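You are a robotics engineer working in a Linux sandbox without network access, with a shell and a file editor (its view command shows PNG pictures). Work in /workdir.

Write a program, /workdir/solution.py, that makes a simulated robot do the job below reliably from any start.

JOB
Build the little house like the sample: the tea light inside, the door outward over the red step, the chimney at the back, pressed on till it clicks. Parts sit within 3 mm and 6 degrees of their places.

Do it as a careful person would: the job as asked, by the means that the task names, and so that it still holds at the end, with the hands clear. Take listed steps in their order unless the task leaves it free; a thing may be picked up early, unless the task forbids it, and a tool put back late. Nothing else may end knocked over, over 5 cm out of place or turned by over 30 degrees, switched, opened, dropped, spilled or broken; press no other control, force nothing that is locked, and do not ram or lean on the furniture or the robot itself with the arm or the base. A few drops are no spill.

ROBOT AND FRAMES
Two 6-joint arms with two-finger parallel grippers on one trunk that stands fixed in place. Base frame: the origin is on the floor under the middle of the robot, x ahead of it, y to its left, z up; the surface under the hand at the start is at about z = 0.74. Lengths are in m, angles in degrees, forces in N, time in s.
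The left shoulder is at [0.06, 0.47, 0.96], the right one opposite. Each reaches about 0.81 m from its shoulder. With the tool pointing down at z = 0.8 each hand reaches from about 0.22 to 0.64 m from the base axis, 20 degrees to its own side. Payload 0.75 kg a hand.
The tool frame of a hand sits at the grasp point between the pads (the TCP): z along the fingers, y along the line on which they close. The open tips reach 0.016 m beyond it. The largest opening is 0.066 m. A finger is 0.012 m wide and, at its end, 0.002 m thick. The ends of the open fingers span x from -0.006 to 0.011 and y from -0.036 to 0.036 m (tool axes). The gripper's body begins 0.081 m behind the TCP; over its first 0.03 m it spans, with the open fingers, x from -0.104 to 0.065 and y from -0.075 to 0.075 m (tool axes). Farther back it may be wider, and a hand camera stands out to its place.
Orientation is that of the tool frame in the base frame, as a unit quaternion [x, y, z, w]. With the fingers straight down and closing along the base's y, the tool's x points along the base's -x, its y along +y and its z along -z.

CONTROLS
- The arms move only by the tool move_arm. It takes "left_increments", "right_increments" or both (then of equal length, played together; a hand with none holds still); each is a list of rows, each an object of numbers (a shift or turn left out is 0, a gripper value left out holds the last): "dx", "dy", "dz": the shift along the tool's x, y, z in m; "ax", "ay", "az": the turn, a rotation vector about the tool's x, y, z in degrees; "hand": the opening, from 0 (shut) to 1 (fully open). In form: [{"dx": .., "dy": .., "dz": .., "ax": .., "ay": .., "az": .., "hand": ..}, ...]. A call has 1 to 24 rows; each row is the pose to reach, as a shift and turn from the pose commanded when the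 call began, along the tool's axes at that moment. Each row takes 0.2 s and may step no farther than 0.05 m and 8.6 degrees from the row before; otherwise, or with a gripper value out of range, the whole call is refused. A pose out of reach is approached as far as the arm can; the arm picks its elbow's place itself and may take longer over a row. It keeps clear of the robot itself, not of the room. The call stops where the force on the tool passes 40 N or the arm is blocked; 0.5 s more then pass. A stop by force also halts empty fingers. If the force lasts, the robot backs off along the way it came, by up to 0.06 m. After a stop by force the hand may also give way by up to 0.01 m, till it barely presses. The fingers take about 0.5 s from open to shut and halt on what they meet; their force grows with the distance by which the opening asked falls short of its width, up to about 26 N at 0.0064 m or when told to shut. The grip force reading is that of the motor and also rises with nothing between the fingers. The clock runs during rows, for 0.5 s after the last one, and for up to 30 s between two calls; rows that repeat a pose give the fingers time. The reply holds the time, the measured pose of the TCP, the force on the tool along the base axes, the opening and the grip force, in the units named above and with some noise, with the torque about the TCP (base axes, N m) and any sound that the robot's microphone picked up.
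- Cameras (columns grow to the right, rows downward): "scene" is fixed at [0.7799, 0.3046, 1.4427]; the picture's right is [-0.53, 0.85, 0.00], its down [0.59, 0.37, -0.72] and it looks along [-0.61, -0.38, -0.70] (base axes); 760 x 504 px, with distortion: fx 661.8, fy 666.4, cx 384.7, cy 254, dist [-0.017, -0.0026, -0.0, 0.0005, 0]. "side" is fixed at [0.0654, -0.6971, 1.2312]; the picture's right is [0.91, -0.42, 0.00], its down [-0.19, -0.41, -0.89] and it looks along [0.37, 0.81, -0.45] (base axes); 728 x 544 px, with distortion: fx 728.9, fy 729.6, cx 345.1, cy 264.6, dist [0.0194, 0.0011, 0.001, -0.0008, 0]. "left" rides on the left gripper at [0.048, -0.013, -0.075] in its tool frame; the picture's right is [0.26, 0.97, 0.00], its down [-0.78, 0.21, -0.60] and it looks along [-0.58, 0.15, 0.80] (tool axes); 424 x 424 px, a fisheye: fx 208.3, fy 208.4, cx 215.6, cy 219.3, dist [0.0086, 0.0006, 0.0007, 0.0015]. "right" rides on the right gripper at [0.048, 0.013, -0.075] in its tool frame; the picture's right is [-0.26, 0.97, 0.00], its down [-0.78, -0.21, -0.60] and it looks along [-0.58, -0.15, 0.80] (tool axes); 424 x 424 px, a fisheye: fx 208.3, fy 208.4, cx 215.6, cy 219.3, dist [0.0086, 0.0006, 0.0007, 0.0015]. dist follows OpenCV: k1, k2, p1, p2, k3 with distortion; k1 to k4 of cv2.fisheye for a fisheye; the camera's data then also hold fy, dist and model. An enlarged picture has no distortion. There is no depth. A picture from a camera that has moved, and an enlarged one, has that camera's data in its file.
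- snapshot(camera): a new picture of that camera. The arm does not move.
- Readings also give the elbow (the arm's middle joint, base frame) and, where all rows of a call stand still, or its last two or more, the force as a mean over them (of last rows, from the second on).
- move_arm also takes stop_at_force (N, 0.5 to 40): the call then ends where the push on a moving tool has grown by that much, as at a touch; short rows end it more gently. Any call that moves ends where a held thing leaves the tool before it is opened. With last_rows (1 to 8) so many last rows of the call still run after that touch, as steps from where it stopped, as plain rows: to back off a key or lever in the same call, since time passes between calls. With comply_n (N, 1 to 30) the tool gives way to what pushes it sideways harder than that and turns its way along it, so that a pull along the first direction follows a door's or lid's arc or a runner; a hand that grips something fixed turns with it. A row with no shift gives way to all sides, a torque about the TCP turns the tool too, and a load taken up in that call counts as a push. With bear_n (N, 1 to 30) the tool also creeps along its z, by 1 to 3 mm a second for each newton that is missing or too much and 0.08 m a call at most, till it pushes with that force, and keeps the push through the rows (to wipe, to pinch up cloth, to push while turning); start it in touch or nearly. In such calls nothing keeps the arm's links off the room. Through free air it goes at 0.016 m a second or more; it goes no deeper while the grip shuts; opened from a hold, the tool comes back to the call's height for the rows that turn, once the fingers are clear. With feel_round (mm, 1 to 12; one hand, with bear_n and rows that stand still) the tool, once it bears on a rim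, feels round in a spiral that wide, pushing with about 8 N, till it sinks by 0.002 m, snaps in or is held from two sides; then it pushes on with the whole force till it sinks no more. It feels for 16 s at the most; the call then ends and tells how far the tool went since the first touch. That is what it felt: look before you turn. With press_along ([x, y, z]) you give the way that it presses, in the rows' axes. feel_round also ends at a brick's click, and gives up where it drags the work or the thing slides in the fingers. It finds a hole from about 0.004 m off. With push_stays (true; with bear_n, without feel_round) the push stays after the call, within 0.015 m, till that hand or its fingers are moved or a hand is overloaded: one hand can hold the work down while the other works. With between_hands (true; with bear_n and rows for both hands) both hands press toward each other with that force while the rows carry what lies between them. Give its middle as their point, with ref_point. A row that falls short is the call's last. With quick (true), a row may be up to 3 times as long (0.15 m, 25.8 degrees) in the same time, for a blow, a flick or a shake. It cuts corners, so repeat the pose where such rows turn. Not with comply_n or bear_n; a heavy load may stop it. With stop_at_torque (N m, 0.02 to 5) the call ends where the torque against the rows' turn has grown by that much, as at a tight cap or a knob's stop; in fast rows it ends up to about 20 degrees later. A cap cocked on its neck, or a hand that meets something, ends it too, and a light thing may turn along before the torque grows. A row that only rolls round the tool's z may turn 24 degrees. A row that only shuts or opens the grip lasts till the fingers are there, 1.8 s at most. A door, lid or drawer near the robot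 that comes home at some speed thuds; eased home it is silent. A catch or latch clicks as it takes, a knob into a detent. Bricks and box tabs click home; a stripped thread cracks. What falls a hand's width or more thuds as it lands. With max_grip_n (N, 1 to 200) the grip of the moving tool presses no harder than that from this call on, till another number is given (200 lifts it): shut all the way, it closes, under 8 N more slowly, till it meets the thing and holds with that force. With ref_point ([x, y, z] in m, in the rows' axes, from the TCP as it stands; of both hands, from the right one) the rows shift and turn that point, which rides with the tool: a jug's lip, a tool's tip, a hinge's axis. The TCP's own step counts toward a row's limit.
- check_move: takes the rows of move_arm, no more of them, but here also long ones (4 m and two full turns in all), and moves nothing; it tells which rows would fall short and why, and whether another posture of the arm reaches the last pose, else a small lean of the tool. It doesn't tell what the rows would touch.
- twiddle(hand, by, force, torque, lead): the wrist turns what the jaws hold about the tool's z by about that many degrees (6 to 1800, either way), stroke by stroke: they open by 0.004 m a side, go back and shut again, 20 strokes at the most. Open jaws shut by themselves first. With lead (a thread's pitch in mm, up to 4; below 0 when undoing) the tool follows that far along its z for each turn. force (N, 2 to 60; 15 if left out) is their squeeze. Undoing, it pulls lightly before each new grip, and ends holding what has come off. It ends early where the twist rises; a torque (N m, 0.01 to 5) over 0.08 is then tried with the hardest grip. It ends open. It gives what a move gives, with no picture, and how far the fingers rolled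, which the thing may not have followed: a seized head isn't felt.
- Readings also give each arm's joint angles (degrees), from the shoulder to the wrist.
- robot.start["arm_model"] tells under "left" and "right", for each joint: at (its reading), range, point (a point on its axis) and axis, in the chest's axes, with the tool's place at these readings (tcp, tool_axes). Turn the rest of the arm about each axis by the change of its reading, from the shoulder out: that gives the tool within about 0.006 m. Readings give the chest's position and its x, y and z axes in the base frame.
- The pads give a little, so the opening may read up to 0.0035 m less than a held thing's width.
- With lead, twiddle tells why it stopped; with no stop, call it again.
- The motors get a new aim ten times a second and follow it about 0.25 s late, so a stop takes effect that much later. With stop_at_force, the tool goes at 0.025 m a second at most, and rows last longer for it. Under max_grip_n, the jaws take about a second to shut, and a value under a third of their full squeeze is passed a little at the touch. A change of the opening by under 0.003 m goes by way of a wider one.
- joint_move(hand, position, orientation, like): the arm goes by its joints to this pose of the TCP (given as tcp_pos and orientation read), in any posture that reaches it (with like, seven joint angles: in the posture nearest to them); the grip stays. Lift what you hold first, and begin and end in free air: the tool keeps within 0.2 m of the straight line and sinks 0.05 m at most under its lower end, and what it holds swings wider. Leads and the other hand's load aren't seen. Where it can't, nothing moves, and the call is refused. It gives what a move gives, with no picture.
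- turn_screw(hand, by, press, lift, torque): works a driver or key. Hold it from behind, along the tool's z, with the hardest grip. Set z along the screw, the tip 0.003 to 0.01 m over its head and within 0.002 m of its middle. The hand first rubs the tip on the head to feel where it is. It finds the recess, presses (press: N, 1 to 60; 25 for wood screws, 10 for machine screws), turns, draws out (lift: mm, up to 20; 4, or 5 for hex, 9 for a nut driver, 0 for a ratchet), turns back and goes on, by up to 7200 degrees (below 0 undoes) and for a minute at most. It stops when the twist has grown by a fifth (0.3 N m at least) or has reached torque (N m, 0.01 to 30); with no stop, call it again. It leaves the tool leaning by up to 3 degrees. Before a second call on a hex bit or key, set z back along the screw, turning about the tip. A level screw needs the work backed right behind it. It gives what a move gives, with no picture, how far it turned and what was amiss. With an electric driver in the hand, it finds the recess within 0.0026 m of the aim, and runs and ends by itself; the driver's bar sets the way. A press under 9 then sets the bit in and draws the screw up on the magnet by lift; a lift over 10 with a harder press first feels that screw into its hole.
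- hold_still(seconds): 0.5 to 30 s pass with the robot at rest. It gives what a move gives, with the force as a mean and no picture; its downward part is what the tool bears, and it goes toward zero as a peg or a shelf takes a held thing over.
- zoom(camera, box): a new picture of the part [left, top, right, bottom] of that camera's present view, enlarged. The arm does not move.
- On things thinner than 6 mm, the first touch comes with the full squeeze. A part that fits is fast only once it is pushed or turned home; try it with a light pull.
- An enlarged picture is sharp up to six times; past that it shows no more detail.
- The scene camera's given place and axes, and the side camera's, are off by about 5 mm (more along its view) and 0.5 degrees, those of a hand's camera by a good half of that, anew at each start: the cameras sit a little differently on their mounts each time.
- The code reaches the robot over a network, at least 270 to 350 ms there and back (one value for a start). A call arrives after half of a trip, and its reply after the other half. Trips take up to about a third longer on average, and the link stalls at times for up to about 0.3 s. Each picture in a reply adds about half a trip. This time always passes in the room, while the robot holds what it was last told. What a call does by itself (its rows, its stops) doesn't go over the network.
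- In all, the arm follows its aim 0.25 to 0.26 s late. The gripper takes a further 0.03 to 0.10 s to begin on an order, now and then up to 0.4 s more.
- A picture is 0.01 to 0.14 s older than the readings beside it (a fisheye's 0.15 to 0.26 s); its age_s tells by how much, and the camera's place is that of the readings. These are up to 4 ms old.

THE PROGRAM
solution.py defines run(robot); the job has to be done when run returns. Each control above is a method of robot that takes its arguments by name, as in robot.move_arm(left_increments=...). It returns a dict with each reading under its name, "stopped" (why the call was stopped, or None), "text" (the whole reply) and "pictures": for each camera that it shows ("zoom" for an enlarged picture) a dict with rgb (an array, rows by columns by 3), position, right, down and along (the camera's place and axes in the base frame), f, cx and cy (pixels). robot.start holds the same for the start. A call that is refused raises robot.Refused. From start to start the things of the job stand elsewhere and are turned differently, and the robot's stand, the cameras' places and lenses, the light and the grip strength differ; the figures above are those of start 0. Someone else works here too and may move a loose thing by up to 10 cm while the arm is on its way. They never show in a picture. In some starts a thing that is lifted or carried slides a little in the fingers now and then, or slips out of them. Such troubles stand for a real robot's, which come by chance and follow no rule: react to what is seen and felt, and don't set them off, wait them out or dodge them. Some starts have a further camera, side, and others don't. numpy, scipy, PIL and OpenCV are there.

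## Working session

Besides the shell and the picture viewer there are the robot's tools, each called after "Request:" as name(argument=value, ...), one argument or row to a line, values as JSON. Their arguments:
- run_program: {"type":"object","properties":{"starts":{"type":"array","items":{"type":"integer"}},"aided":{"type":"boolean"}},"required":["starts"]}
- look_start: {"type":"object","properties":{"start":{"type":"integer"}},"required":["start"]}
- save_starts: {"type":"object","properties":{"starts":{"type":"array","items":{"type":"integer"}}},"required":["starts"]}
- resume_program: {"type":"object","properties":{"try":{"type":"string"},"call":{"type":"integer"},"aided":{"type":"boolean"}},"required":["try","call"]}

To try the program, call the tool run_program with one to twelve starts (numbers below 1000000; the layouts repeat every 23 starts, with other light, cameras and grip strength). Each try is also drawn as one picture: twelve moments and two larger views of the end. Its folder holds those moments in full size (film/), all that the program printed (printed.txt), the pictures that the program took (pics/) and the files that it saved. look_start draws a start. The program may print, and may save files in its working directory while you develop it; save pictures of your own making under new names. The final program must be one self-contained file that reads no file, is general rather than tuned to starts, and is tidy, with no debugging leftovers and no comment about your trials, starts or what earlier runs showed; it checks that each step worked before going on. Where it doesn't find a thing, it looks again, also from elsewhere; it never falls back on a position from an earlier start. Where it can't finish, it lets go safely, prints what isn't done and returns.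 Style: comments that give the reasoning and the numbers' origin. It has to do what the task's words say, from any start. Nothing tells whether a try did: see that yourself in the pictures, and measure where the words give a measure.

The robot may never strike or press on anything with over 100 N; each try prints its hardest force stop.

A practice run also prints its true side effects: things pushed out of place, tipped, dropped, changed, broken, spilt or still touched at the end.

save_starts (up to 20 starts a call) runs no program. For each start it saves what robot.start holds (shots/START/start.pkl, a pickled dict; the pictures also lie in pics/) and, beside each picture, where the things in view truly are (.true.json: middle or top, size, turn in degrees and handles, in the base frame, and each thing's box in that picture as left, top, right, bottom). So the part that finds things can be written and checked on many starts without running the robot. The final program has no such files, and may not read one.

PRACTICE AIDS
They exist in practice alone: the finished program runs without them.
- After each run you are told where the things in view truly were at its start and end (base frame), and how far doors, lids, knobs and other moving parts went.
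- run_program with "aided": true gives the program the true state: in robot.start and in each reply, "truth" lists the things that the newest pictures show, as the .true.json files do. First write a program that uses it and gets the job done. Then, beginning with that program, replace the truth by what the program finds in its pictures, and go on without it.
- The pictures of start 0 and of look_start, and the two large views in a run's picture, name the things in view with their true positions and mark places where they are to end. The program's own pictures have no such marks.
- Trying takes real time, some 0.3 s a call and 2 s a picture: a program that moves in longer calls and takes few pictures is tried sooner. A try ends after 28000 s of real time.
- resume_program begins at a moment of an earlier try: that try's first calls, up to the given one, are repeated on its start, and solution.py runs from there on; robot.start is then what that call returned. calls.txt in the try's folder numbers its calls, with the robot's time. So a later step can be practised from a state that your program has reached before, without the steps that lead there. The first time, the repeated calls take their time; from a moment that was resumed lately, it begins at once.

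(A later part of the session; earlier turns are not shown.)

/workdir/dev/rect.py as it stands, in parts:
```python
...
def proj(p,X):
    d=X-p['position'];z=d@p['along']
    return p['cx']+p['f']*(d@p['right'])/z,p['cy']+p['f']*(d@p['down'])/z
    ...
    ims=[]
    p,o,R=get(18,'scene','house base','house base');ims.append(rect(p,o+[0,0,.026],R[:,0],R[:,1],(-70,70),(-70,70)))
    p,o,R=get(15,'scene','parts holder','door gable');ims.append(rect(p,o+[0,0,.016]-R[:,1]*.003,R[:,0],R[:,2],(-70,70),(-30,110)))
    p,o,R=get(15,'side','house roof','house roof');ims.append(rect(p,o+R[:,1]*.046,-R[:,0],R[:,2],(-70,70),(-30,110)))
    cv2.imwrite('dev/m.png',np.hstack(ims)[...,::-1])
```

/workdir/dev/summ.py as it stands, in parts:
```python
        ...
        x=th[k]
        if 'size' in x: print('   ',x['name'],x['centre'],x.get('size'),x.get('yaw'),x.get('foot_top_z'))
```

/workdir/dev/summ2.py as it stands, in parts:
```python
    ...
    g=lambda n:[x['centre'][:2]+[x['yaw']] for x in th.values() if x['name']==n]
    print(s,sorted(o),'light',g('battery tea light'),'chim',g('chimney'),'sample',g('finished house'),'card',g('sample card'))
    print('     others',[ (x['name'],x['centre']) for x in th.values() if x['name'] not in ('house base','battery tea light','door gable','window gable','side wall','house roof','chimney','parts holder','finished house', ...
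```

View /workdir/dev/m.png

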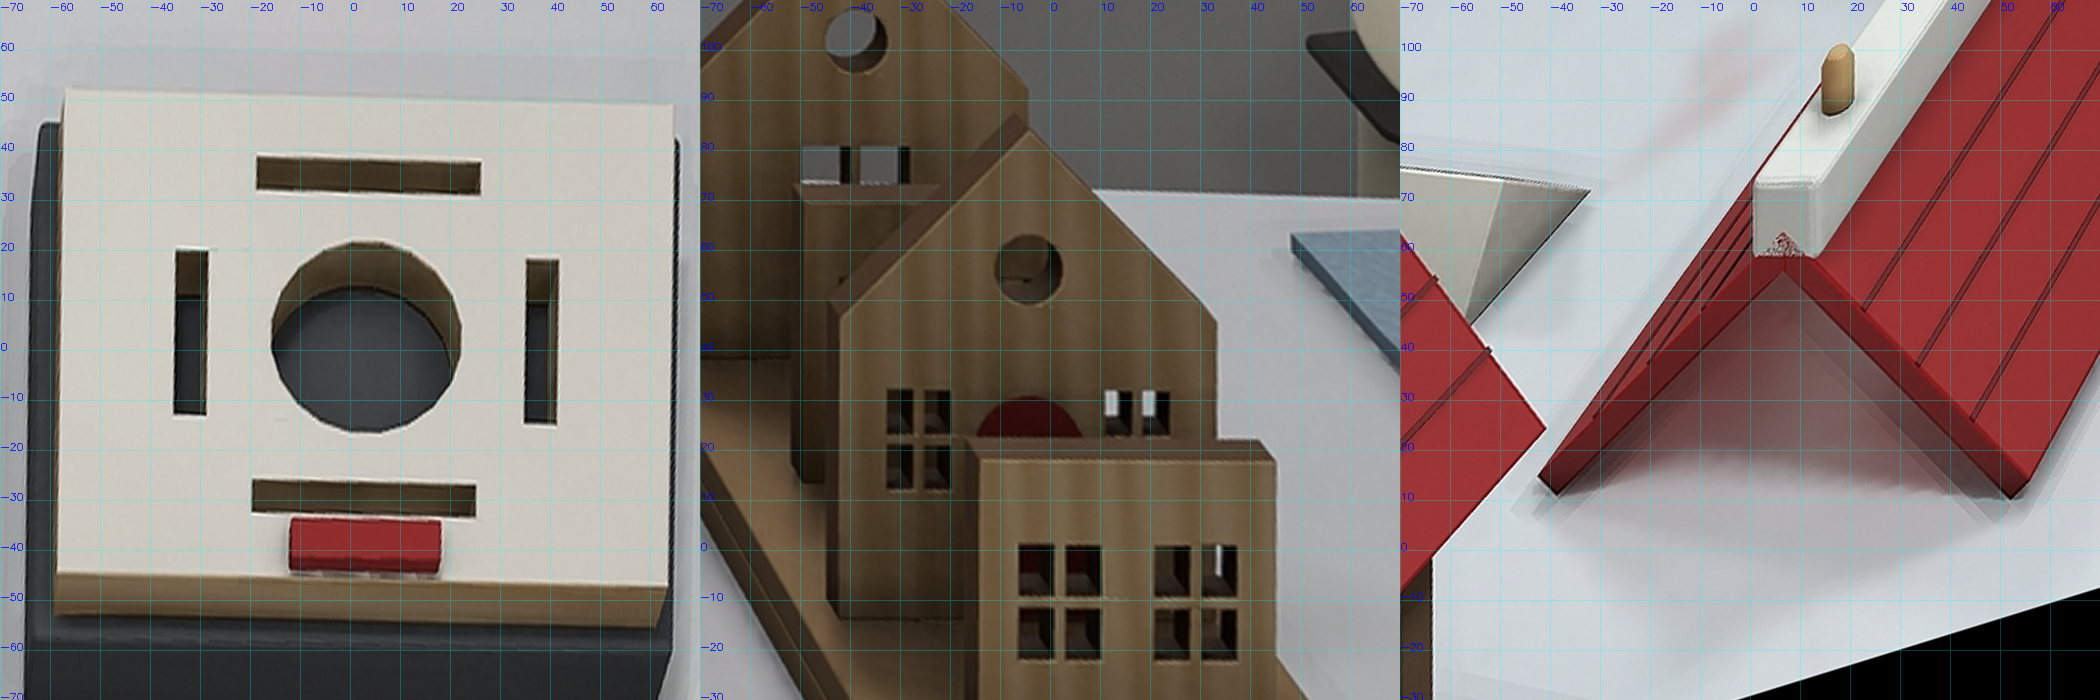

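```bash
cd /workdir; mkdir -p src; cat > src/10_geometry.py <<'E'
import cv2
import numpy as np
from scipy.optimize import least_squares
from scipy.spatial import ConvexHull
from scipy.spatial.transform import Rotation

# ----------------------------------------------------------------------------------------------
# Geometry. Lengths are in mm and angles in degrees; a pose is a 4 x 4 matrix.
# ----------------------------------------------------------------------------------------------

TABLE_Z = 740.0
UP = np.array([0.0, 0.0, 1.0])
inv, norm = np.linalg.inv, np.linalg.norm


def shift(x=0.0, y=0.0, z=0.0):
    pose = np.eye(4)
    pose[:3, 3] = x, y, z
    return pose


def turn(axis, angle):
    i, j = {"x": (1, 2), "y": (2, 0), "z": (0, 1)}[axis]
    pose = np.eye(4)
    pose[i, i] = pose[j, j] = np.cos(np.radians(angle))
    pose[j, i] = np.sin(np.radians(angle))
    pose[i, j] = -pose[j, i]
    return pose


def from_six(six):
    """The pose with this shift and rotation vector."""
    pose = shift(*six[:3])
    pose[:3, :3] = cv2.Rodrigues(np.radians(np.asarray(six[3:], float)))[0]
    return pose


def to_six(pose):
    return np.r_[pose[:3, 3], Rotation.from_matrix(pose[:3, :3]).as_rotvec(degrees=True)]


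def apply(pose, points):
    return np.asarray(points, float) @ pose[:3, :3].T + pose[:3, 3]


def unit(vectors):
    return vectors / np.maximum(norm(vectors, axis=-1, keepdims=True), 1e-12)


def wrap(angle):
    return (angle + 180.0) % 360.0 - 180.0


def bearing(vector):
    return np.degrees(np.arctan2(vector[1], vector[0]))


def yaw_of(pose):
    return bearing(pose[:, 0])


def tilt_of(pose):
    return np.degrees(np.arccos(np.clip(pose[2, 2], -1, 1)))


def on_table(x, y, yaw=0.0):
    return shift(x, y, TABLE_Z) @ turn("z", yaw)


E
cat > src/20_shapes.py <<'E'
# ----------------------------------------------------------------------------------------------
# Shapes of the things, as convex solids with a material on each face. The sizes were measured in
# enlarged pictures. Every part of the house has its front towards its own -y.
# ----------------------------------------------------------------------------------------------

TABLE, WHITE, DARK, RED, WOOD, BURNT, AMBER, HOLE, UNKNOWN = range(9)


class Solid:
    """The convex hull of some corners. Faces square to `cap_axis` may have another material."""

    def __init__(self, corners, material, cap_axis=None, cap_material=None, smooth=False):
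        self.corners = np.asarray(corners, float)
        hull = ConvexHull(self.corners)
        _, first, face = np.unique(hull.equations.round(4) + 0.0, axis=0, return_index=True,
                                   return_inverse=True)
        self.planes = hull.equations[first]
        self.materials = np.full(len(first), material)
        if cap_axis is not None:
            self.materials[np.abs(self.planes[:, cap_axis]) > 0.999] = cap_material
        self.edges = [self.corners[np.intersect1d(hull.simplices[i], hull.simplices[j])]
                      for i, others in enumerate(hull.neighbors) for j in others
                      if i < j and face[i] != face[j]]
        self.centre = self.corners.mean(0)
        self.radius = norm(self.corners - self.centre, axis=1).max()


def prism(outline, axis, low, high, material, cap_material=None):
    corners = [np.insert(np.asarray(p, float), axis, h) for p in outline for h in (low, high)]
    return Solid(corners, material, None if cap_material is None else axis, cap_material)


def oblong(a, b, width, height):
    return [(a + i * width / 2, b + j * height / 2) for i in (-1, 1) for j in (-1, 1)]


def circle(a, b, radius, sides=24):
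    angles = np.arange(sides) * 2 * np.pi / sides
    return [(a + radius * np.cos(t), b + radius * np.sin(t)) for t in angles]


def lathe(profile, material, y=0.0, sides=24):
    """A round solid about an upright axis, from (height, radius) pairs."""
    return Solid([(*p, z) for z, r in profile for p in circle(0, y, r, sides)], material)


class Shape:
    """A rigid thing, with points about 2 mm apart along all its edges."""

    def __init__(self, solids, spacing=2.0):
        self.solids = solids
        self.corners = np.vstack([s.corners for s in solids])
        self.middle = (self.corners.min(0) + self.corners.max(0)) / 2
        points, tangents = [], []
        for a, b in (edge for solid in solids for edge in solid.edges):
            count = max(1, int(norm(b - a) / spacing))
            points += [a + (b - a) * (i + 0.5) / count for i in range(count)]
            tangents += [unit(b - a)] * count
        self.points, self.tangents = np.array(points), np.array(tangents)


PLATE_TOP = 26.0    # top of the base's white plate over the table
TAB = 8.0           # depth of the tabs, the slots and the tea light's recess
HOLDER_TOP = 16.0
RIDGE_TOP = 64.0    # over the roof's eaves
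PEG_Y = 32.0


def wall_shape(outline, tab_width, windows, extras=()):
    """Laser-cut plywood, 6 mm thick: pale faces and burnt edges. The origin is over the tab."""
    return Shape([prism(outline, 1, -3, 3, BURNT, WOOD),
                  prism(oblong(0, -TAB / 2, tab_width, TAB), 1, -3, 3, BURNT, WOOD),
                  *[prism(window, 1, -3.02, 3.02, UNKNOWN) for window in windows], *extras])


GABLE_OUTLINE = [(-38, 0), (38, 0), (38, 60), (0, 98), (-38, 60)]
SIDE_WALL = wall_shape(oblong(0, 29.5, 57, 59), 32, [oblong(x, 30.5, 17, 23) for x in (-13.5, 13.5)])
WINDOW_GABLE = wall_shape(GABLE_OUTLINE, 44, [circle(0, 70, 7, 8), oblong(0, 33, 22, 24)])
DOOR_GABLE = wall_shape(GABLE_OUTLINE, 44,
                        [circle(0, 70, 7, 8), oblong(-22, 36, 13, 20), oblong(22, 36, 13, 20)],
                        [prism(circle(0, 33, 11, 16) + [(-11, 1), (11, 1)], 1, -3.6, -2.9, RED)])
BASE = Shape([prism(oblong(0, 0, 130, 104), 2, 0, PLATE_TOP - TAB, DARK),
              prism(oblong(0, 0, 122, 96), 2, PLATE_TOP - TAB, PLATE_TOP, WOOD, WHITE),
              prism(oblong(0, -42, 30, 9), 2, PLATE_TOP, PLATE_TOP + 3, RED),
              *[prism(cut, 2, PLATE_TOP, PLATE_TOP + 0.02, HOLE)
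                for cut in (circle(0, 0, 19.1), oblong(0, 32, 44.8, 6.8), oblong(0, -32, 44.8, 6.8),
                            oblong(35, 0, 6.8, 32.8), oblong(-35, 0, 6.8, 32.8))]])
HOLDER = Shape([prism(oblong(0, 0, 150, 90), 2, 0, HOLDER_TOP, WOOD)])
ROOF = Shape([*[prism([(0, 46), (0, 53.07), (s * 49.54, 3.54), (s * 46, 0)], 1, -46, 46, RED)
                for s in (-1, 1)],
              prism(oblong(0, RIDGE_TOP - 8, 13, 16), 1, -46.02, 46.02, WHITE),
              lathe([(RIDGE_TOP, 3.1), (RIDGE_TOP + 9, 3.1), (RIDGE_TOP + 11, 1.5)], WOOD, PEG_Y, 16)])
CHIMNEY = Shape([lathe([(0, 8), (19, 8)], DARK), lathe([(19, 9.5), (24, 9.5)], DARK)], 1.0)
TEA_LIGHT = Shape([lathe([(0, 18.5), (18, 18.5)], WHITE, sides=48),
                   lathe([(18, 2.5), (23, 4.5), (29, 3), (36, 0.3)], AMBER, sides=16)], 1.0)


class Body:
    """A shape at a pose in the room."""

    def __init__(self, name, shape, pose):
        self.name, self.shape, self.pose = name, shape, pose


E
cat > src/30_vision.py <<'E'
# ----------------------------------------------------------------------------------------------
# Vision: the shapes' edges are fitted to the edges in a picture.
# ----------------------------------------------------------------------------------------------

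# Each material's mean and spread in (log brightness, log red/green, log green/blue), relative to
# the white table in the same picture, which takes out the exposure and the colour cast.
COLOURS = np.array([[(-0.10, 0.00, 0.00), (0.28, 0.05, 0.06)],     # TABLE
                    [(-0.02, 0.02, 0.07), (0.28, 0.05, 0.07)],     # WHITE
                    [(-1.50, 0.00, 0.00), (0.38, 0.12, 0.14)],     # DARK
                    [(-0.95, 1.05, -0.05), (0.50, 0.30, 0.20)],    # RED
                    [(-0.75, 0.25, 0.40), (0.55, 0.10, 0.14)],     # WOOD
                    [(-1.10, 0.31, 0.24), (0.45, 0.11, 0.10)],     # BURNT
                    [(-0.40, 0.30, 0.70), (0.40, 0.12, 0.22)],     # AMBER
                    [(-1.50, 0.10, 0.15), (0.50, 0.18, 0.28)]], np.float32)  # HOLE


class View:
    """A picture with its lens and the pose of its camera."""

    def __init__(self, picture, pose=None):
        self.rgb = np.asarray(picture["rgb"], np.float32)
        self.size = np.array(self.rgb.shape[1::-1])
        self.focal = np.array([picture["f"], picture.get("fy", picture["f"])])
        self.centre = np.array([picture["cx"], picture["cy"]])
        self.lens, self.dist = picture.get("model"), picture.get("dist")
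        self.stated_pose = shift(*np.asarray(picture["position"]) * 1000)
        axes = np.transpose([picture[k] for k in ("right", "down", "along")])
        self.stated_pose[:3, :3] = Rotation.from_matrix(axes).as_matrix()
        self.pose = self.stated_pose if pose is None else pose
        coarse = cv2.blur(self.rgb, (3, 3))[::4, ::4].reshape(-1, 3)
        pale = coarse.min(1)
        self.white = np.maximum(np.median(coarse[pale >= 0.8 * np.percentile(pale, 97)], axis=0), 20)

    def pixels(self, points):
        """Where points in the camera's frame lie in the picture."""
        x, z = points[..., :2], points[..., 2:]
        if self.lens == "fisheye":
            off = np.maximum(norm(x, axis=-1, keepdims=True), 1e-9)
            angle = np.arctan2(off, z)
            x = x / off * angle * np.polyval([*self.dist[3::-1], 1], angle ** 2)
        else:
            x = x / np.maximum(z, 1e-3)
            if self.dist is not None:
                k1, k2, p1, p2, k3 = self.dist
                r2 = np.minimum((x ** 2).sum(-1, keepdims=True), 1.5)
                skew = np.array([p2, p1])
                x = x * (np.polyval([k3, k2, k1, 1], r2) + 2 * (x @ skew)[..., None]) + r2 * skew
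        return x * self.focal + self.centre

    def project(self, points):
        return self.pixels(apply(inv(self.pose), points))

    def rays(self, pixels):
        """Directions in the room of these pixels (the lens is undone by iteration)."""
        x = (pixels - self.centre) / self.focal
        for _ in range(5):
            off = np.maximum(norm(x, axis=-1, keepdims=True), 1e-9)
            if self.lens == "fisheye":
                ray = np.concatenate([x / off * np.sin(off), np.cos(off)], -1)
            else:
                ray = np.concatenate([x, np.ones_like(off)], -1)
            x = x + (pixels - self.pixels(ray)) / self.focal
        return unit(ray) @ self.pose[:3, :3].T

    def shows(self, pixels, margin=4):
        inside = ((pixels > margin) & (pixels < self.size - 1 - margin)).all(-1)
        if self.lens == "fisheye":      # black beyond the image circle
            inside &= norm(pixels - self.centre, axis=-1) < 0.52 * self.size[0] - margin
        return inside

    def likeness(self, rgb, material):
        """0 to 1: how well these colours suit the material(s)."""
        logs = np.log(np.maximum(rgb, 0) / self.white + 0.06) - np.log(1.06)
        features = np.stack([logs.mean(-1), logs[..., 0] - logs[..., 1], logs[..., 1] - logs[..., 2]], -1)
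        misfit = (((features - COLOURS[material, 0]) / COLOURS[material, 1]) ** 2).sum(-1)
        return 1 / (1 + (misfit / 7) ** 3)


def sample(image, pixels):
    maps = np.clip(pixels, -1e4, 1e4).astype(np.float32)
    return cv2.remap(image, maps[..., 0], maps[..., 1], cv2.INTER_LINEAR, borderMode=cv2.BORDER_REPLICATE)


def cast(origin, rays, bodies):
    """For each ray the distance, the material, the body's index and the normal of the first hit."""
    depth, normal = np.full(len(rays), np.inf), np.zeros((len(rays), 3))
    material, owner = np.full(len(rays), TABLE), np.full(len(rays), -1)
    for index, body in enumerate(bodies):
        start, along = apply(inv(body.pose), origin), rays @ body.pose[:3, :3]
        for solid in body.shape.solids:
            to_centre = solid.centre - start
            near = np.flatnonzero(to_centre @ to_centre - (along @ to_centre) ** 2 < solid.radius ** 2)
            rate = along[near] @ solid.planes[:, :3].T + 1e-12
            reach = -(solid.planes[:, :3] @ start + solid.planes[:, 3]) / rate
            entries = np.where(rate < 0, reach, -np.inf)
            face, enter = entries.argmax(1), entries.max(1)
            hit = (enter > 0) & (enter < np.where(rate > 0, reach, np.inf).min(1)) & (enter < depth[near])
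            near, face = near[hit], face[hit]
            depth[near], material[near], owner[near] = enter[hit], solid.materials[face], index
            normal[near] = solid.planes[face, :3] @ body.pose[:3, :3].T
    return depth, material, owner, normal


class Outline:
    """The points on the bodies' edges that should show in a view, with the material on each side."""

    def __init__(self, view, bodies, others=()):
        eye, everything = view.pose[:3, 3], [*bodies, *others]
        owner = np.concatenate([np.full(len(b.shape.points), i) for i, b in enumerate(bodies)])
        local = np.vstack([b.shape.points for b in bodies])
        points = np.vstack([apply(b.pose, b.shape.points) for b in bodies])
        tangents = np.vstack([b.shape.tangents @ b.pose[:3, :3].T for b in bodies])
        distance = norm(points - eye, axis=1)
        across = np.cross(unit(points - eye), tangents)
        keep = np.flatnonzero(view.shows(view.project(points)) & (norm(across, axis=1) > 0.03))
        owner, local, points, tangents = owner[keep], local[keep], points[keep], tangents[keep]
        distance, across = distance[keep], unit(across[keep])

        # Rays just beside an edge tell whether it is hidden and what lies on either side. Those
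        # 2 pixels away must find the same, or the two sides would blur into a third material.
        hits = [cast(eye, unit(points + side * 0.01 * across - eye), everything) for side in (-1, 1)]
        (depth_a, a, owner_a, normal_a), (depth_b, b, owner_b, normal_b) = hits
        good = (np.abs(np.minimum(depth_a, depth_b) - distance) < 0.6) & (np.maximum(a, b) < UNKNOWN)
        apart = (owner_a != owner_b) | ((normal_a * normal_b).sum(1) < 0.3)
        good &= (a != b) | ((a == WHITE) & apart)
        step = (2 * distance / view.focal[0])[:, None] * across
        for side, material in ((-1, a), (1, b)):
            rays = unit(points[good] + side * step[good] - eye)
            good[good] = cast(eye, rays, everything)[1] == material[good]

        # Edges that point at the camera crowd into few pixels: keep one point for each.
        pixels = view.project(points)
        keep = np.flatnonzero(good)
        keep = keep[np.unique((pixels[keep] / 2).round(), axis=0, return_index=True)[1]]
        self.owner, self.local, self.pixels = owner[keep], local[keep], pixels[keep]
        self.materials = np.c_[a[keep], b[keep]]
        self.along = unit(view.project(points[keep] + 0.05 * tangents[keep]) - self.pixels)
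        self.normal = self.along[:, ::-1] * (1, -1)
        outward = view.project(points[keep] + 0.05 * across[keep]) - self.pixels
        self.normal *= np.sign((self.normal * outward).sum(1, keepdims=True))

    def edges(self, view, reach):
        """The steps in colour across each point: (offsets in pixels, how well each one suits)."""
        offsets = np.arange(-reach - 3, reach + 3.1, 0.5)
        line = self.pixels[:, None] + offsets[:, None] * self.normal[:, None]
        colours = sum(sample(view.rgb, line + k * self.along[:, None]) for k in (-1, 0, 1)) / 3
        colours = cv2.GaussianBlur(colours, (7, 1), 1.2)
        slope = norm((colours[:, 7:-3] - colours[:, 3:-7]) / view.white, axis=-1)
        before, here, after = slope[:, :-2], slope[:, 1:-1], slope[:, 2:]
        a, b = self.materials[:, :1], self.materials[:, 1:]
        suits = view.likeness(colours[:, 1:-11], a) * view.likeness(colours[:, 11:-1], b)
        contrast = 0.05 + 0.35 * np.abs(np.exp(COLOURS[a, 0, 0]) - np.exp(COLOURS[b, 0, 0]))
        suits = suits * here ** 2 / (here ** 2 + contrast ** 2) * ((here > before) & (here >= after))
        exact = offsets[6:-6] + 0.25 * (before - after) / np.minimum(before + after - 2 * here, -1e-6)
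        best = np.argsort(-suits, axis=1)[:, :4]
        return np.take_along_axis(exact, best, 1), np.take_along_axis(suits, best, 1)


class Play:
    """Some bodies may be off together by about `spread` (3 shifts, 3 turns) in a given frame."""

    def __init__(self, bodies, frame, spread):
        self.bodies, self.frame, self.spread = bodies, frame.copy(), np.array(spread, float)
        self.used = np.zeros(6)     # in units of the spread


def pixel_rates(view, outline, bodies, plays):
    """How the outline's points move in the picture for each spread of each play: (N, 2, 6 P)."""
    points = np.zeros_like(outline.local)
    for i, body in enumerate(bodies):
        points[outline.owner == i] = apply(body.pose, outline.local[outline.owner == i])
    pixels = view.project(points)
    lens = np.stack([(view.project(points + 0.05 * e) - pixels) / 0.05 for e in np.eye(3)], -1)
    rates = []
    for play in plays:
        moved = np.isin(outline.owner, [i for i, b in enumerate(bodies) if b in play.bodies])
        axes = play.frame[:3, :3].T
        motion = np.stack([np.broadcast_to(axis, points.shape) for axis in axes]
                          + [np.radians(np.cross(axis, points - play.frame[:3, 3])) for axis in axes], -1)
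        rates.append(lens @ motion * play.spread * moved[:, None, None])
    return pixels, np.concatenate(rates, -1)


def use_play(plays, steps):
    for i, (play, step) in enumerate(zip(plays, steps.reshape(-1, 6))):
        motion = play.frame @ from_six(step * play.spread) @ inv(play.frame)
        play.used += step
        for body in play.bodies:
            body.pose = motion @ body.pose
        for inner in plays[i:]:
            if all(body in play.bodies for body in inner.bodies):
                inner.frame = motion @ inner.frame


def rough_fit(view, bodies, plays, others=(), rounds=2):
    """Brings the bodies within a few pixels by trying many poses, narrowing round the best ones."""
    random = np.random.default_rng(0)
    small = cv2.resize(view.rgb, None, fx=0.5, fy=0.5, interpolation=cv2.INTER_AREA)
    maps = np.array([view.likeness(small, m) for m in range(UNKNOWN)], np.float32)
    for narrowing in range(rounds):
        outline = Outline(view, bodies, others)
        telling = np.flatnonzero(outline.materials.max(1) > WHITE)
        if len(telling) < 8:
            return
        chosen = random.permutation(telling)[:160]
        pixels, rates = (x[chosen] for x in pixel_rates(view, outline, bodies, plays))
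        (a, b), normal = outline.materials[chosen].T, outline.normal[chosen]
        mean, root = np.zeros(rates.shape[2]), np.eye(rates.shape[2]) * 1.2 * 0.4 ** narrowing
        used = np.concatenate([play.used for play in plays])
        for count in (3000, 1000, 600, 600, 600, 600):
            wander = np.sqrt(((rates @ root) ** 2).sum((1, 2)).mean())
            blur = np.clip(wander / 12, 0.6, 2.5)
            soft = np.array([cv2.GaussianBlur(m, None, blur) for m in maps])
            tries = mean + random.normal(size=(count, len(mean))) @ root.T
            places = (pixels + (tries @ rates.reshape(-1, len(mean)).T).reshape(count, -1, 2)) / 2
            sides = []
            for side, this, that in ((-1, a, b), (1, b, a)):
                at = places + side * (blur + 0.5) * normal + 0.25
                x, y = (np.clip(at[..., k], 0, small.shape[1 - k] - 1).astype(int) for k in (0, 1))
                sides.append(np.maximum(soft[this, y, x] - 0.5 * soft[that, y, x], 0))
            score = np.sqrt(sides[0] * sides[1]).mean(1) - 0.002 * ((tries + used) ** 2).sum(1)
            best = tries[np.argsort(-score)[:25]]
            weights = np.geomspace(1, 0.1, len(best))
            mean = np.average(best, axis=0, weights=weights)
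            root = np.linalg.cholesky(np.cov(best.T, aweights=weights) + 0.03 * root @ root.T)
        use_play(plays, mean)


class Fit:
    """Moves the bodies within their plays until their edges lie on the picture's."""

    def __init__(self, view, bodies, plays, others=(), reaches=(10, 5, 3)):
        self.bodies = bodies
        for reach in reaches:
            self.outline = outline = Outline(view, bodies, others)
            self.found = np.zeros(len(outline.owner))
            if len(outline.owner) < 6:
                return
            offsets, suits = outline.edges(view, reach)
            rows = np.arange(len(offsets))
            for width in np.geomspace(reach / 2, max(reach / 6, 0.6), 5):
                pixels, rates = pixel_rates(view, outline, bodies, plays)
                rates = np.einsum("ni,nik->nk", outline.normal, rates)
                gaps = offsets - ((pixels - outline.pixels) * outline.normal).sum(1, keepdims=True)
                weights = suits / (1 + (gaps / width) ** 2 / 2) ** 2
                pick = weights.argmax(1)
                gap, suit = gaps[rows, pick], suits[rows, pick]
                # Neighbouring points err alike, so each counts as if it were twice as far off.
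                weight = weights[rows, pick] / (2 * width) ** 2
                used = np.concatenate([play.used for play in plays])
                information = rates.T @ (rates * weight[:, None]) + np.eye(len(used))
                use_play(plays, np.linalg.solve(information, rates.T @ (weight * gap) - used))
            self.gap = gap
            self.found = np.minimum(suit / 0.3, 1) * (np.abs(gap) < 1.5)

    def support(self, *bodies):
        """(share of the expected edge points that were found, how many were found)."""
        mine = np.isin(self.outline.owner, [self.bodies.index(b) for b in bodies or self.bodies])
        return self.found[mine].sum() / max(mine.sum(), 1), self.found[mine].sum()


E
cat > dev/dv.py <<'E'
import glob,pickle,time,sys,json
for _f in sorted(glob.glob('/workdir/src/*.py')): exec(compile(open(_f).read(),_f,'exec'))
np.set_printoptions(linewidth=200,suppress=True,precision=2)
def draw(view,fit=None,k=1.5,text='',outl=None):
    im=cv2.resize(view.rgb.astype('u1'),None,fx=k,fy=k,interpolation=cv2.INTER_CUBIC)
    o=fit.outline if fit is not None else outl
    if o is not None:
        for i,p in enumerate(o.pixels):
            c=(0,255,0) if fit is None or fit.found[i]>.5 else (255,0,255)
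            x,y=((p+.5)*k-.5).round().astype(int)
            im[max(y,0):y+1+(k>=1.5),max(x,0):x+1+(k>=1.5)]=c
    cv2.putText(im,text,(3,14),0,.45,(0,0,0),3);cv2.putText(im,text,(3,14),0,.45,(255,255,0),1)
    return im
def sheet(ims,cols=3,W=640,out='/workdir/dev/m.png'):
    ims=[cv2.resize(i,(W,int(i.shape[0]*W/i.shape[1])),interpolation=cv2.INTER_AREA) for i in ims];H=max(i.shape[0] for i in ims)
    m=np.zeros((H*((len(ims)+cols-1)//cols),W*cols,3),'u1')
    for k,i in enumerate(ims): m[k//cols*H:k//cols*H+i.shape[0],k%cols*W:k%cols*W+W]=i
    cv2.imwrite(out,m[...,::-1])
SH={'house base':BASE,'battery tea light':TEA_LIGHT,'door gable':DOOR_GABLE,'window gable':WINDOW_GABLE,'side wall':SIDE_WALL,'house roof':ROOF,'chimney':CHIMNEY,'parts holder':HOLDER}
def truth_bodies(tr):
    o=[]
    for t in tr:
        if t['name'] in SH:
            s=SH[t['name']];o.append(Body(t['name'],s,shift(*np.array(t['centre'][:2])*1000,t['foot_top_z'][0]*1000-s.corners[:,2].min())@turn('z',t['yaw'])))
    return o
E
cat > dev/a3.py <<'E'
from dv import *
ims=[]
for s in [1,18]:
    L=pickle.load(open(f'runs/006_start{s}/log.pkl','rb'))
    tr=L[0]['o']['truth']
    P=[e for e in L if e['kind']=='pic']
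    for e in [e for e in P if e['cam']=='scene' and e['tag']!='finished house']+[P[20 if s==1 else -3]]:
        B=truth_bodies(tr);v=View(e['p']);n=e['tag'] if e['cam']!='right' else 'house base'
        bs=[b for b in B if b.name==n or n=='parts holder' and b.name.split()[-1] in('gable','wall')]
        ot=[b for b in B if b not in bs]
        plays=[Play(B,v.pose,[5,5,8,.5,.5,.5] if e['cam']!='right' else [6,6,6,3,3,3]),Play(bs,bs[-1].pose,[1,1,.1,.1,.1,1])]
        t=time.time();rough_fit(v,bs,plays,ot);t1=time.time();f=Fit(v,bs,plays,ot)
        print(s,n,np.array(f.support()),plays[0].used*plays[0].spread,round(t1-t,2),round(time.time()-t1,2))
        ims.append(draw(v,f,text=n))
sheet(ims,4,500)
E
python3 dev/a3.py
```

```text
1 house base [  0.86 708.45] [-2.3   2.46  1.84 -0.37  0.01 -0.27] 0.21 0.05
1 house roof [  0.85 344.91] [ -0.78  -5.23 -11.02  -0.69  -0.18  -0.07] 0.16 0.03
1 parts holder [  0.95 760.7 ] [ 1.45 -3.3   2.18 -0.54 -0.12 -0.3 ] 0.16 0.06
1 battery tea light [  0.72 156.15] [-1.97  2.99  5.14 -0.45 -0.05 -0.23] 0.09 0.03
1 chimney [ 1. 71.] [-0.4   0.88 -4.72 -0.44 -0.01 -0.04] 0.1 0.02
1 house base [  0.93 584.14] [0.97 1.18 6.55 0.4  0.44 1.88] 0.12 0.04
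18 house base [  0.82 648.93] [1.99 0.03 2.31 0.13 0.09 0.5 ] 0.16 0.05
18 house roof [  0.72 293.74] [ 1.67 -2.63 -9.93  0.1  -0.04  0.41] 0.14 0.03
18 parts holder [  0.85 668.98] [ 2.94  0.3  -1.35  0.2   0.03  0.64] 0.14 0.05
18 battery tea light [  0.67 136.67] [1.88 1.64 4.5  0.1  0.05 0.25] 0.09 0.03
18 chimney [ 1. 94.] [ 2.33  0.11 -2.58  0.14  0.05  0.47] 0.11 0.02
18 house base [  0.96 306.51] [-2.68  0.23  0.28  0.61 -0.55  1.13] 0.12 0.04
```

View /workdir/dev/m.png

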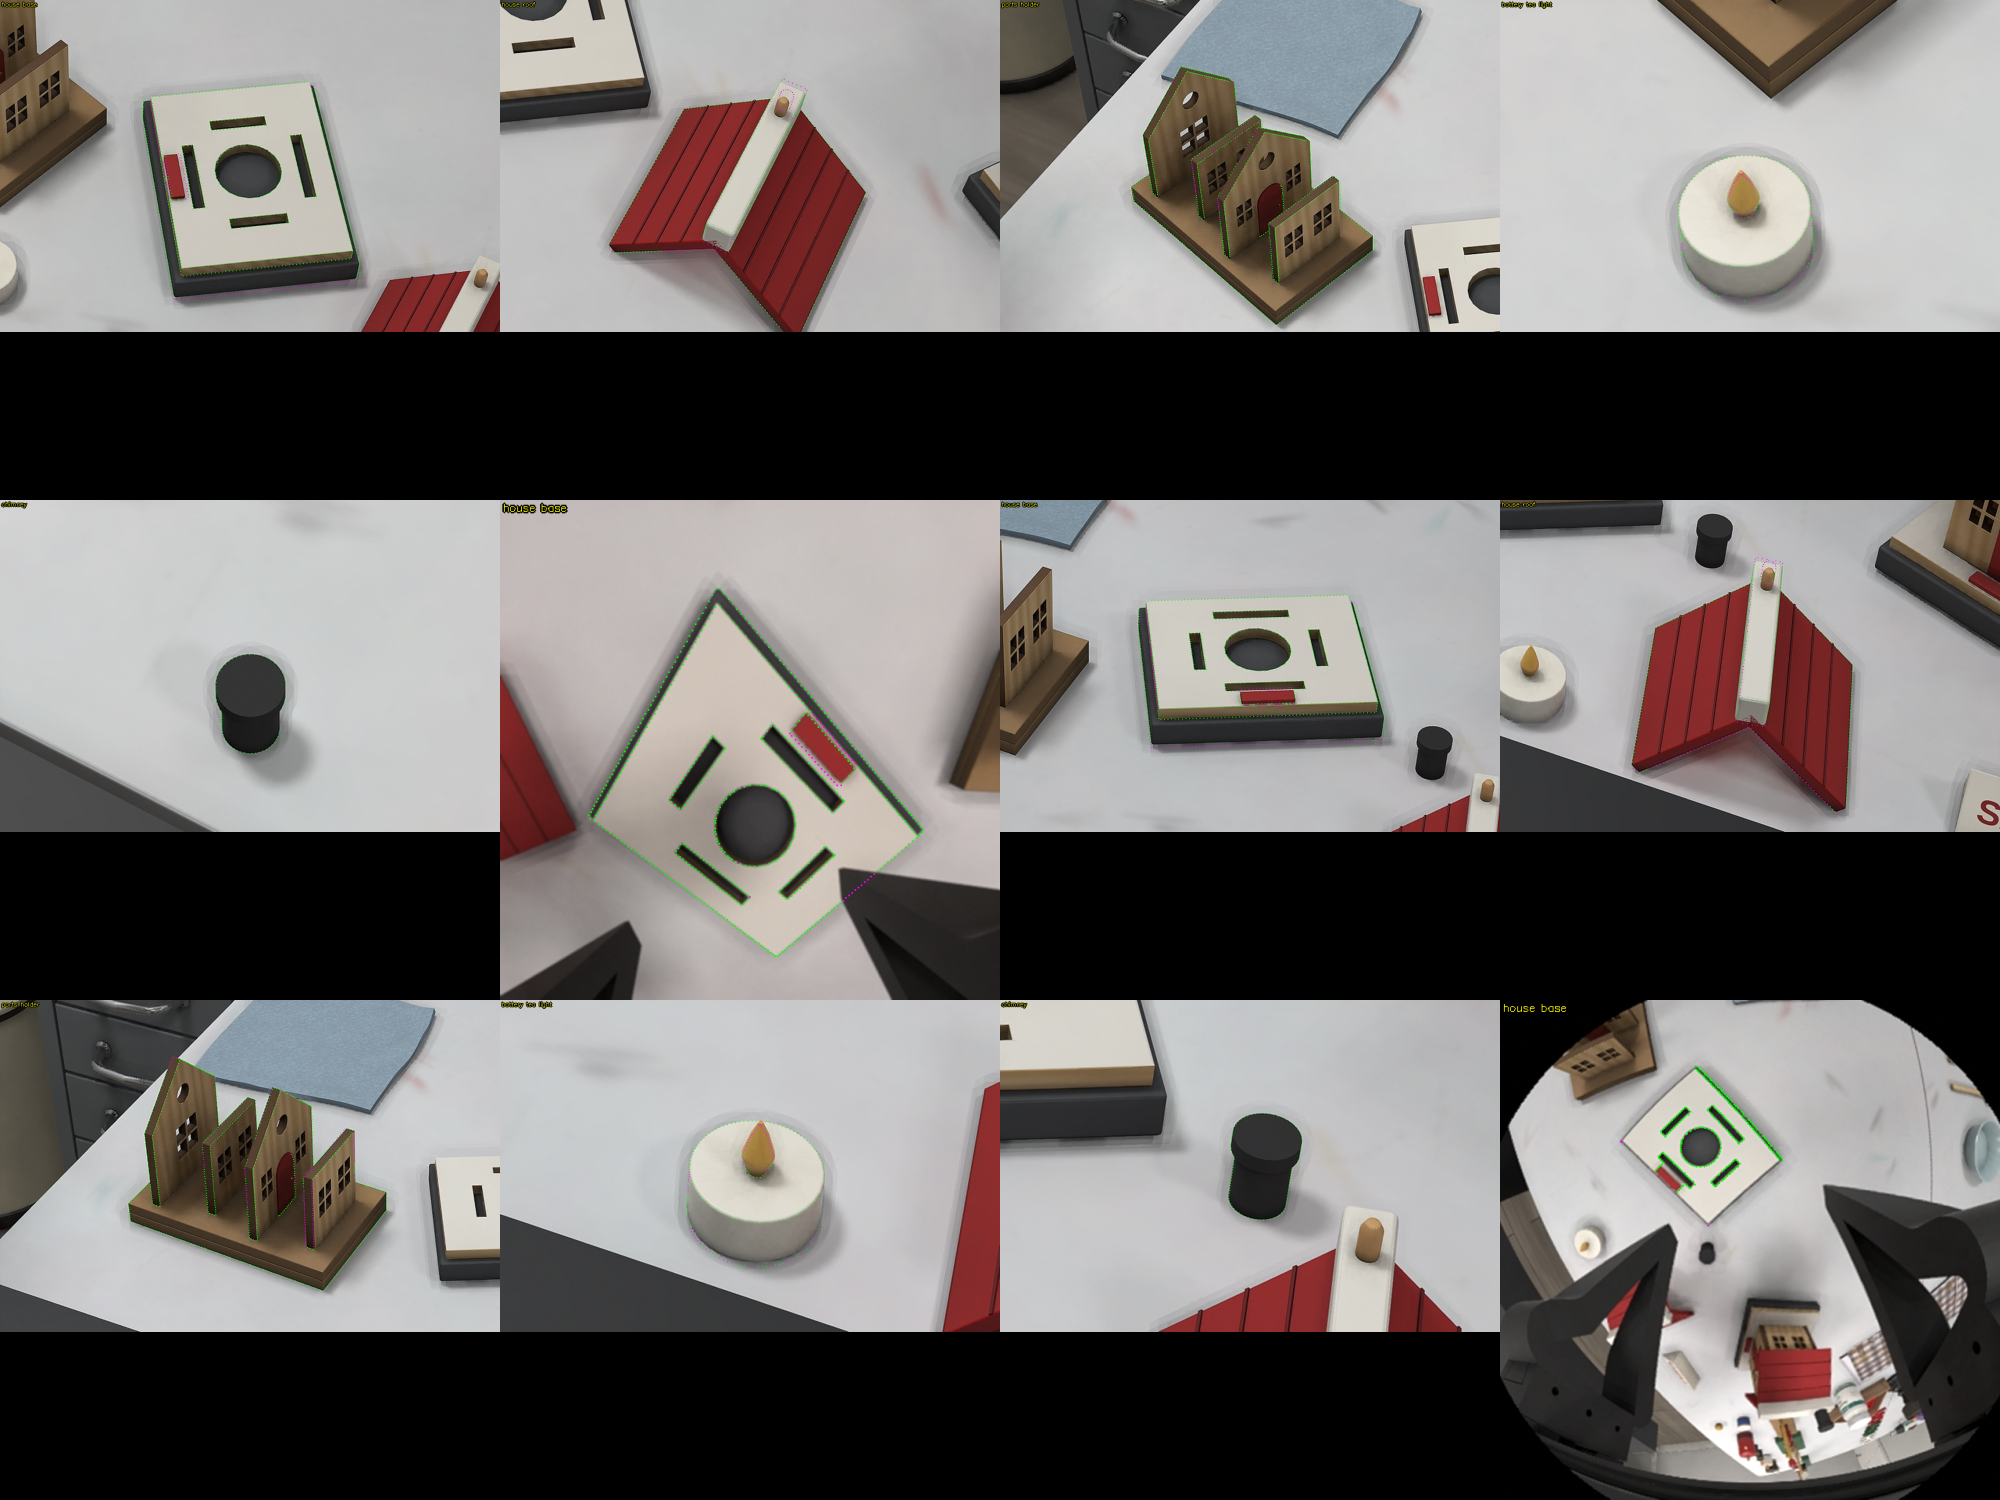

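```bash
cd /workdir; cat > dev/dims.py <<'E'
from dv import *
def bary(shape,spacing):
    W=[];n=len(shape.corners);o=0
    for s in shape.solids:
        for a,b in s.edges:
            ia=o+norm(s.corners-a,axis=1).argmin();ib=o+norm(s.corners-b,axis=1).argmin()
            c=max(1,int(norm(b-a)/spacing))
            for i in range(c):
                w=np.zeros(n);w[ia]=1-(i+.5)/c;w[ib]=(i+.5)/c;W.append(w)
        o+=len(s.corners)
    return np.array(W)
def fitdims(make,par,cases,spacing=2,its=(8,6,4,3,3),prior=1.0):
    """cases: list of (view, body, plays-maker, others)"""
    from scipy.spatial import cKDTree
    keys=list(par)
    for reach in its:
        sh=make(**par);W=bary(sh,spacing);tree=cKDTree(sh.points)
        dP=[W@(make(**{**par,k:par[k]+.01}).corners-sh.corners)/.01 for k in keys]
        H=np.eye(len(keys))/prior**2;g=np.zeros(len(keys));rs=[];sup=[]
        for v,b,plays,ot in cases:
            b.shape=sh;f=Fit(v,[b],plays,ot,(5,3));o=Outline(v,[b],ot);sup.append(f.support()[0])
            if len(o.owner)<10: continue
            off,su=o.edges(v,reach);w=su/(1+(off/(reach/2))**2/2)**2;pk=w.argmax(1);r=np.arange(len(pk));gap=off[r,pk];w=w[r,pk]
            px,rates=pixel_rates(v,o,[b],plays);A=np.einsum('ni,nik->nk',o.normal,rates)
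            ix=tree.query(o.local)[1]
            J=np.stack([((v.project(apply(b.pose,o.local+.01*d[ix]))-px)*o.normal).sum(1)/.01 for d in dP],1)
            Ai=inv(A.T@(A*w[:,None])+np.eye(A.shape[1]));JA=J.T@(A*w[:,None]);used=np.concatenate([p.used for p in plays])
            H+=J.T@(J*w[:,None])-JA@Ai@JA.T;g+=J.T@(w*gap)-JA@Ai@(A.T@(w*gap)-used);rs.append(np.sqrt((w*gap**2).sum()/w.sum()))
        d=np.linalg.solve(H,g)
        for k,x in zip(keys,d): par[k]+=x
    print('rms',np.mean(rs).round(2),'sup',np.mean(sup).round(2),' '.join(f'{k}={par[k]:.2f}' for k in keys))
    return par
E
cat > dev/a4.py <<'E'
from dims import *
Ls=[pickle.load(open(f'runs/006_start{s}/log.pkl','rb')) for s in [1,11,15,18]]
def cases(n,tag=None,hand=False):
    C=[]
    for L in Ls:
        tr=L[0]['o']['truth'];P=[e for e in L if e['kind']=='pic']
        for e in [e for e in P if e['tag']==(tag or n)]+([e for e in P if e['tag']=='j0'][:1] if hand else []):
            B=truth_bodies(tr);v=View(e['p'])
            bs=[b for b in B if b.name==(tag or n) or tag=='parts holder' and b.name.split()[-1] in('gable','wall')]
            plays=[Play(B,v.pose,[5,5,8,.5,.5,.5] if e['cam']!='right' else [6,6,6,3,3,3]),Play(bs,bs[-1].pose,[1,1,.1,.1,.1,1])]
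            ot=[b for b in B if b not in bs];rough_fit(v,bs,plays,ot);Fit(v,bs,plays,ot)
            b=[b for b in B if b.name==n][-1]
            if tag: plays=[Play([b],v.pose,[1,1,4,.3,.3,.3]),Play([b],b.pose,[1,1,.1,1,.1,1])]
            C.append((v,b,plays,[x for x in B if x is not b]))
    return C
def base(dx,dy,d0,d1,wx,wy,sy,sw,sd,sh,r,gy,gl,gw,sx,sl,sww):
    return Shape([prism(oblong(0,0,dx,dy),2,d0,d1,DARK),prism(oblong(0,0,wx,wy),2,18,26,WOOD,WHITE),prism(oblong(0,sy,sw,sd),2,26,26+sh,RED),
      *[prism(c,2,26,26.02,HOLE) for c in (circle(0,0,r),oblong(0,gy,gl,gw),oblong(0,-gy,gl,gw),oblong(sx,0,sww,sl),oblong(-sx,0,sww,sl))]])
fitdims(base,dict(dx=130,dy=104,d0=0,d1=18,wx=122,wy=96,sy=-42,sw=30,sd=9,sh=3,r=19.1,gy=32,gl=44.8,gw=6.8,sx=35,sl=32.8,sww=6.8),cases('house base',hand=True))
def roof(ai,ao,ex,ez,ix,ly,rw,r0,r1,py,pr,p1,p2,pr2):
    return Shape([*[prism([(0,ai),(0,ao),(s*ex,ez),(s*ix,0)],1,-ly,ly,RED) for s in (-1,1)],prism(oblong(0,(r0+r1)/2,rw,r1-r0),1,-ly-.02,ly+.02,WHITE),lathe([(r1,pr),(p1,pr),(p2,pr2)],WOOD,py,16)])
fitdims(roof,dict(ai=46,ao=53.07,ex=49.54,ez=3.54,ix=46,ly=46,rw=13,r0=48,r1=64,py=30,pr=3.1,p1=72,p2=74,pr2=1.5),cases('house roof'),its=(12,10,8,6,4,3,3))
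def chim(r0,r1,h0,h1): return Shape([lathe([(0,r0),(h0,r0)],DARK),lathe([(h0,r1),(h1,r1)],DARK)],1.0)
fitdims(chim,dict(r0=8,r1=9.5,h0=19,h1=24),cases('chimney'),1)
def tea(r,h,r0,r1,z1,r2,z2,z3): return Shape([lathe([(0,r),(h,r)],WHITE,sides=48),lathe([(h,r0),(z1,r1),(z2,r2),(z3,.3)],AMBER,sides=16)],1.0)
fitdims(tea,dict(r=18.5,h=18,r0=2.5,r1=4.4,z1=22,r2=4.2,z2=26,z3=36),cases('battery tea light'),1,its=(12,10,8,6,4,3,3))
def gab(w,e,p,t): return Shape([prism([(-w,0),(w,0),(w,e),(0,p),(-w,e)],1,-t,t,BURNT,WOOD)])
fitdims(gab,dict(w=38,e=60,p=98,t=3),cases('door gable','parts holder')+cases('window gable','parts holder'))
def side(w,e,t): return Shape([prism([(-w,0),(w,0),(w,e),(-w,e)],1,-t,t,BURNT,WOOD)])
fitdims(side,dict(w=28.5,e=59,t=3),cases('side wall','parts holder'))
E
python3 dev/a4.py
```

```text
rms 0.31 sup 0.9 dx=131.68 dy=105.27 d0=0.05 d1=17.35 wx=124.11 wy=97.65 sy=-43.77 sw=30.26 sd=7.94 sh=2.75 r=19.40 gy=32.60 gl=45.41 gw=6.53 sx=35.63 sl=33.18 sww=6.53
rms 0.43 sup 0.8 ai=45.25 ao=55.29 ex=49.92 ez=4.95 ix=46.10 ly=45.50 rw=13.06 r0=48.87 r1=64.13 py=27.95 pr=2.86 p1=73.45 p2=75.61 pr2=1.75
rms 0.11 sup 0.98 r0=7.97 r1=9.47 h0=18.99 h1=24.00
rms 0.57 sup 0.78 r=18.29 h=18.74 r0=2.63 r1=4.54 z1=24.63 r2=4.34 z2=27.06 z3=38.65
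rms 0.23 sup 0.88 w=37.97 e=59.99 p=98.05 t=2.98
rms 0.17 sup 0.88 w=28.41 e=59.13 t=2.98
```

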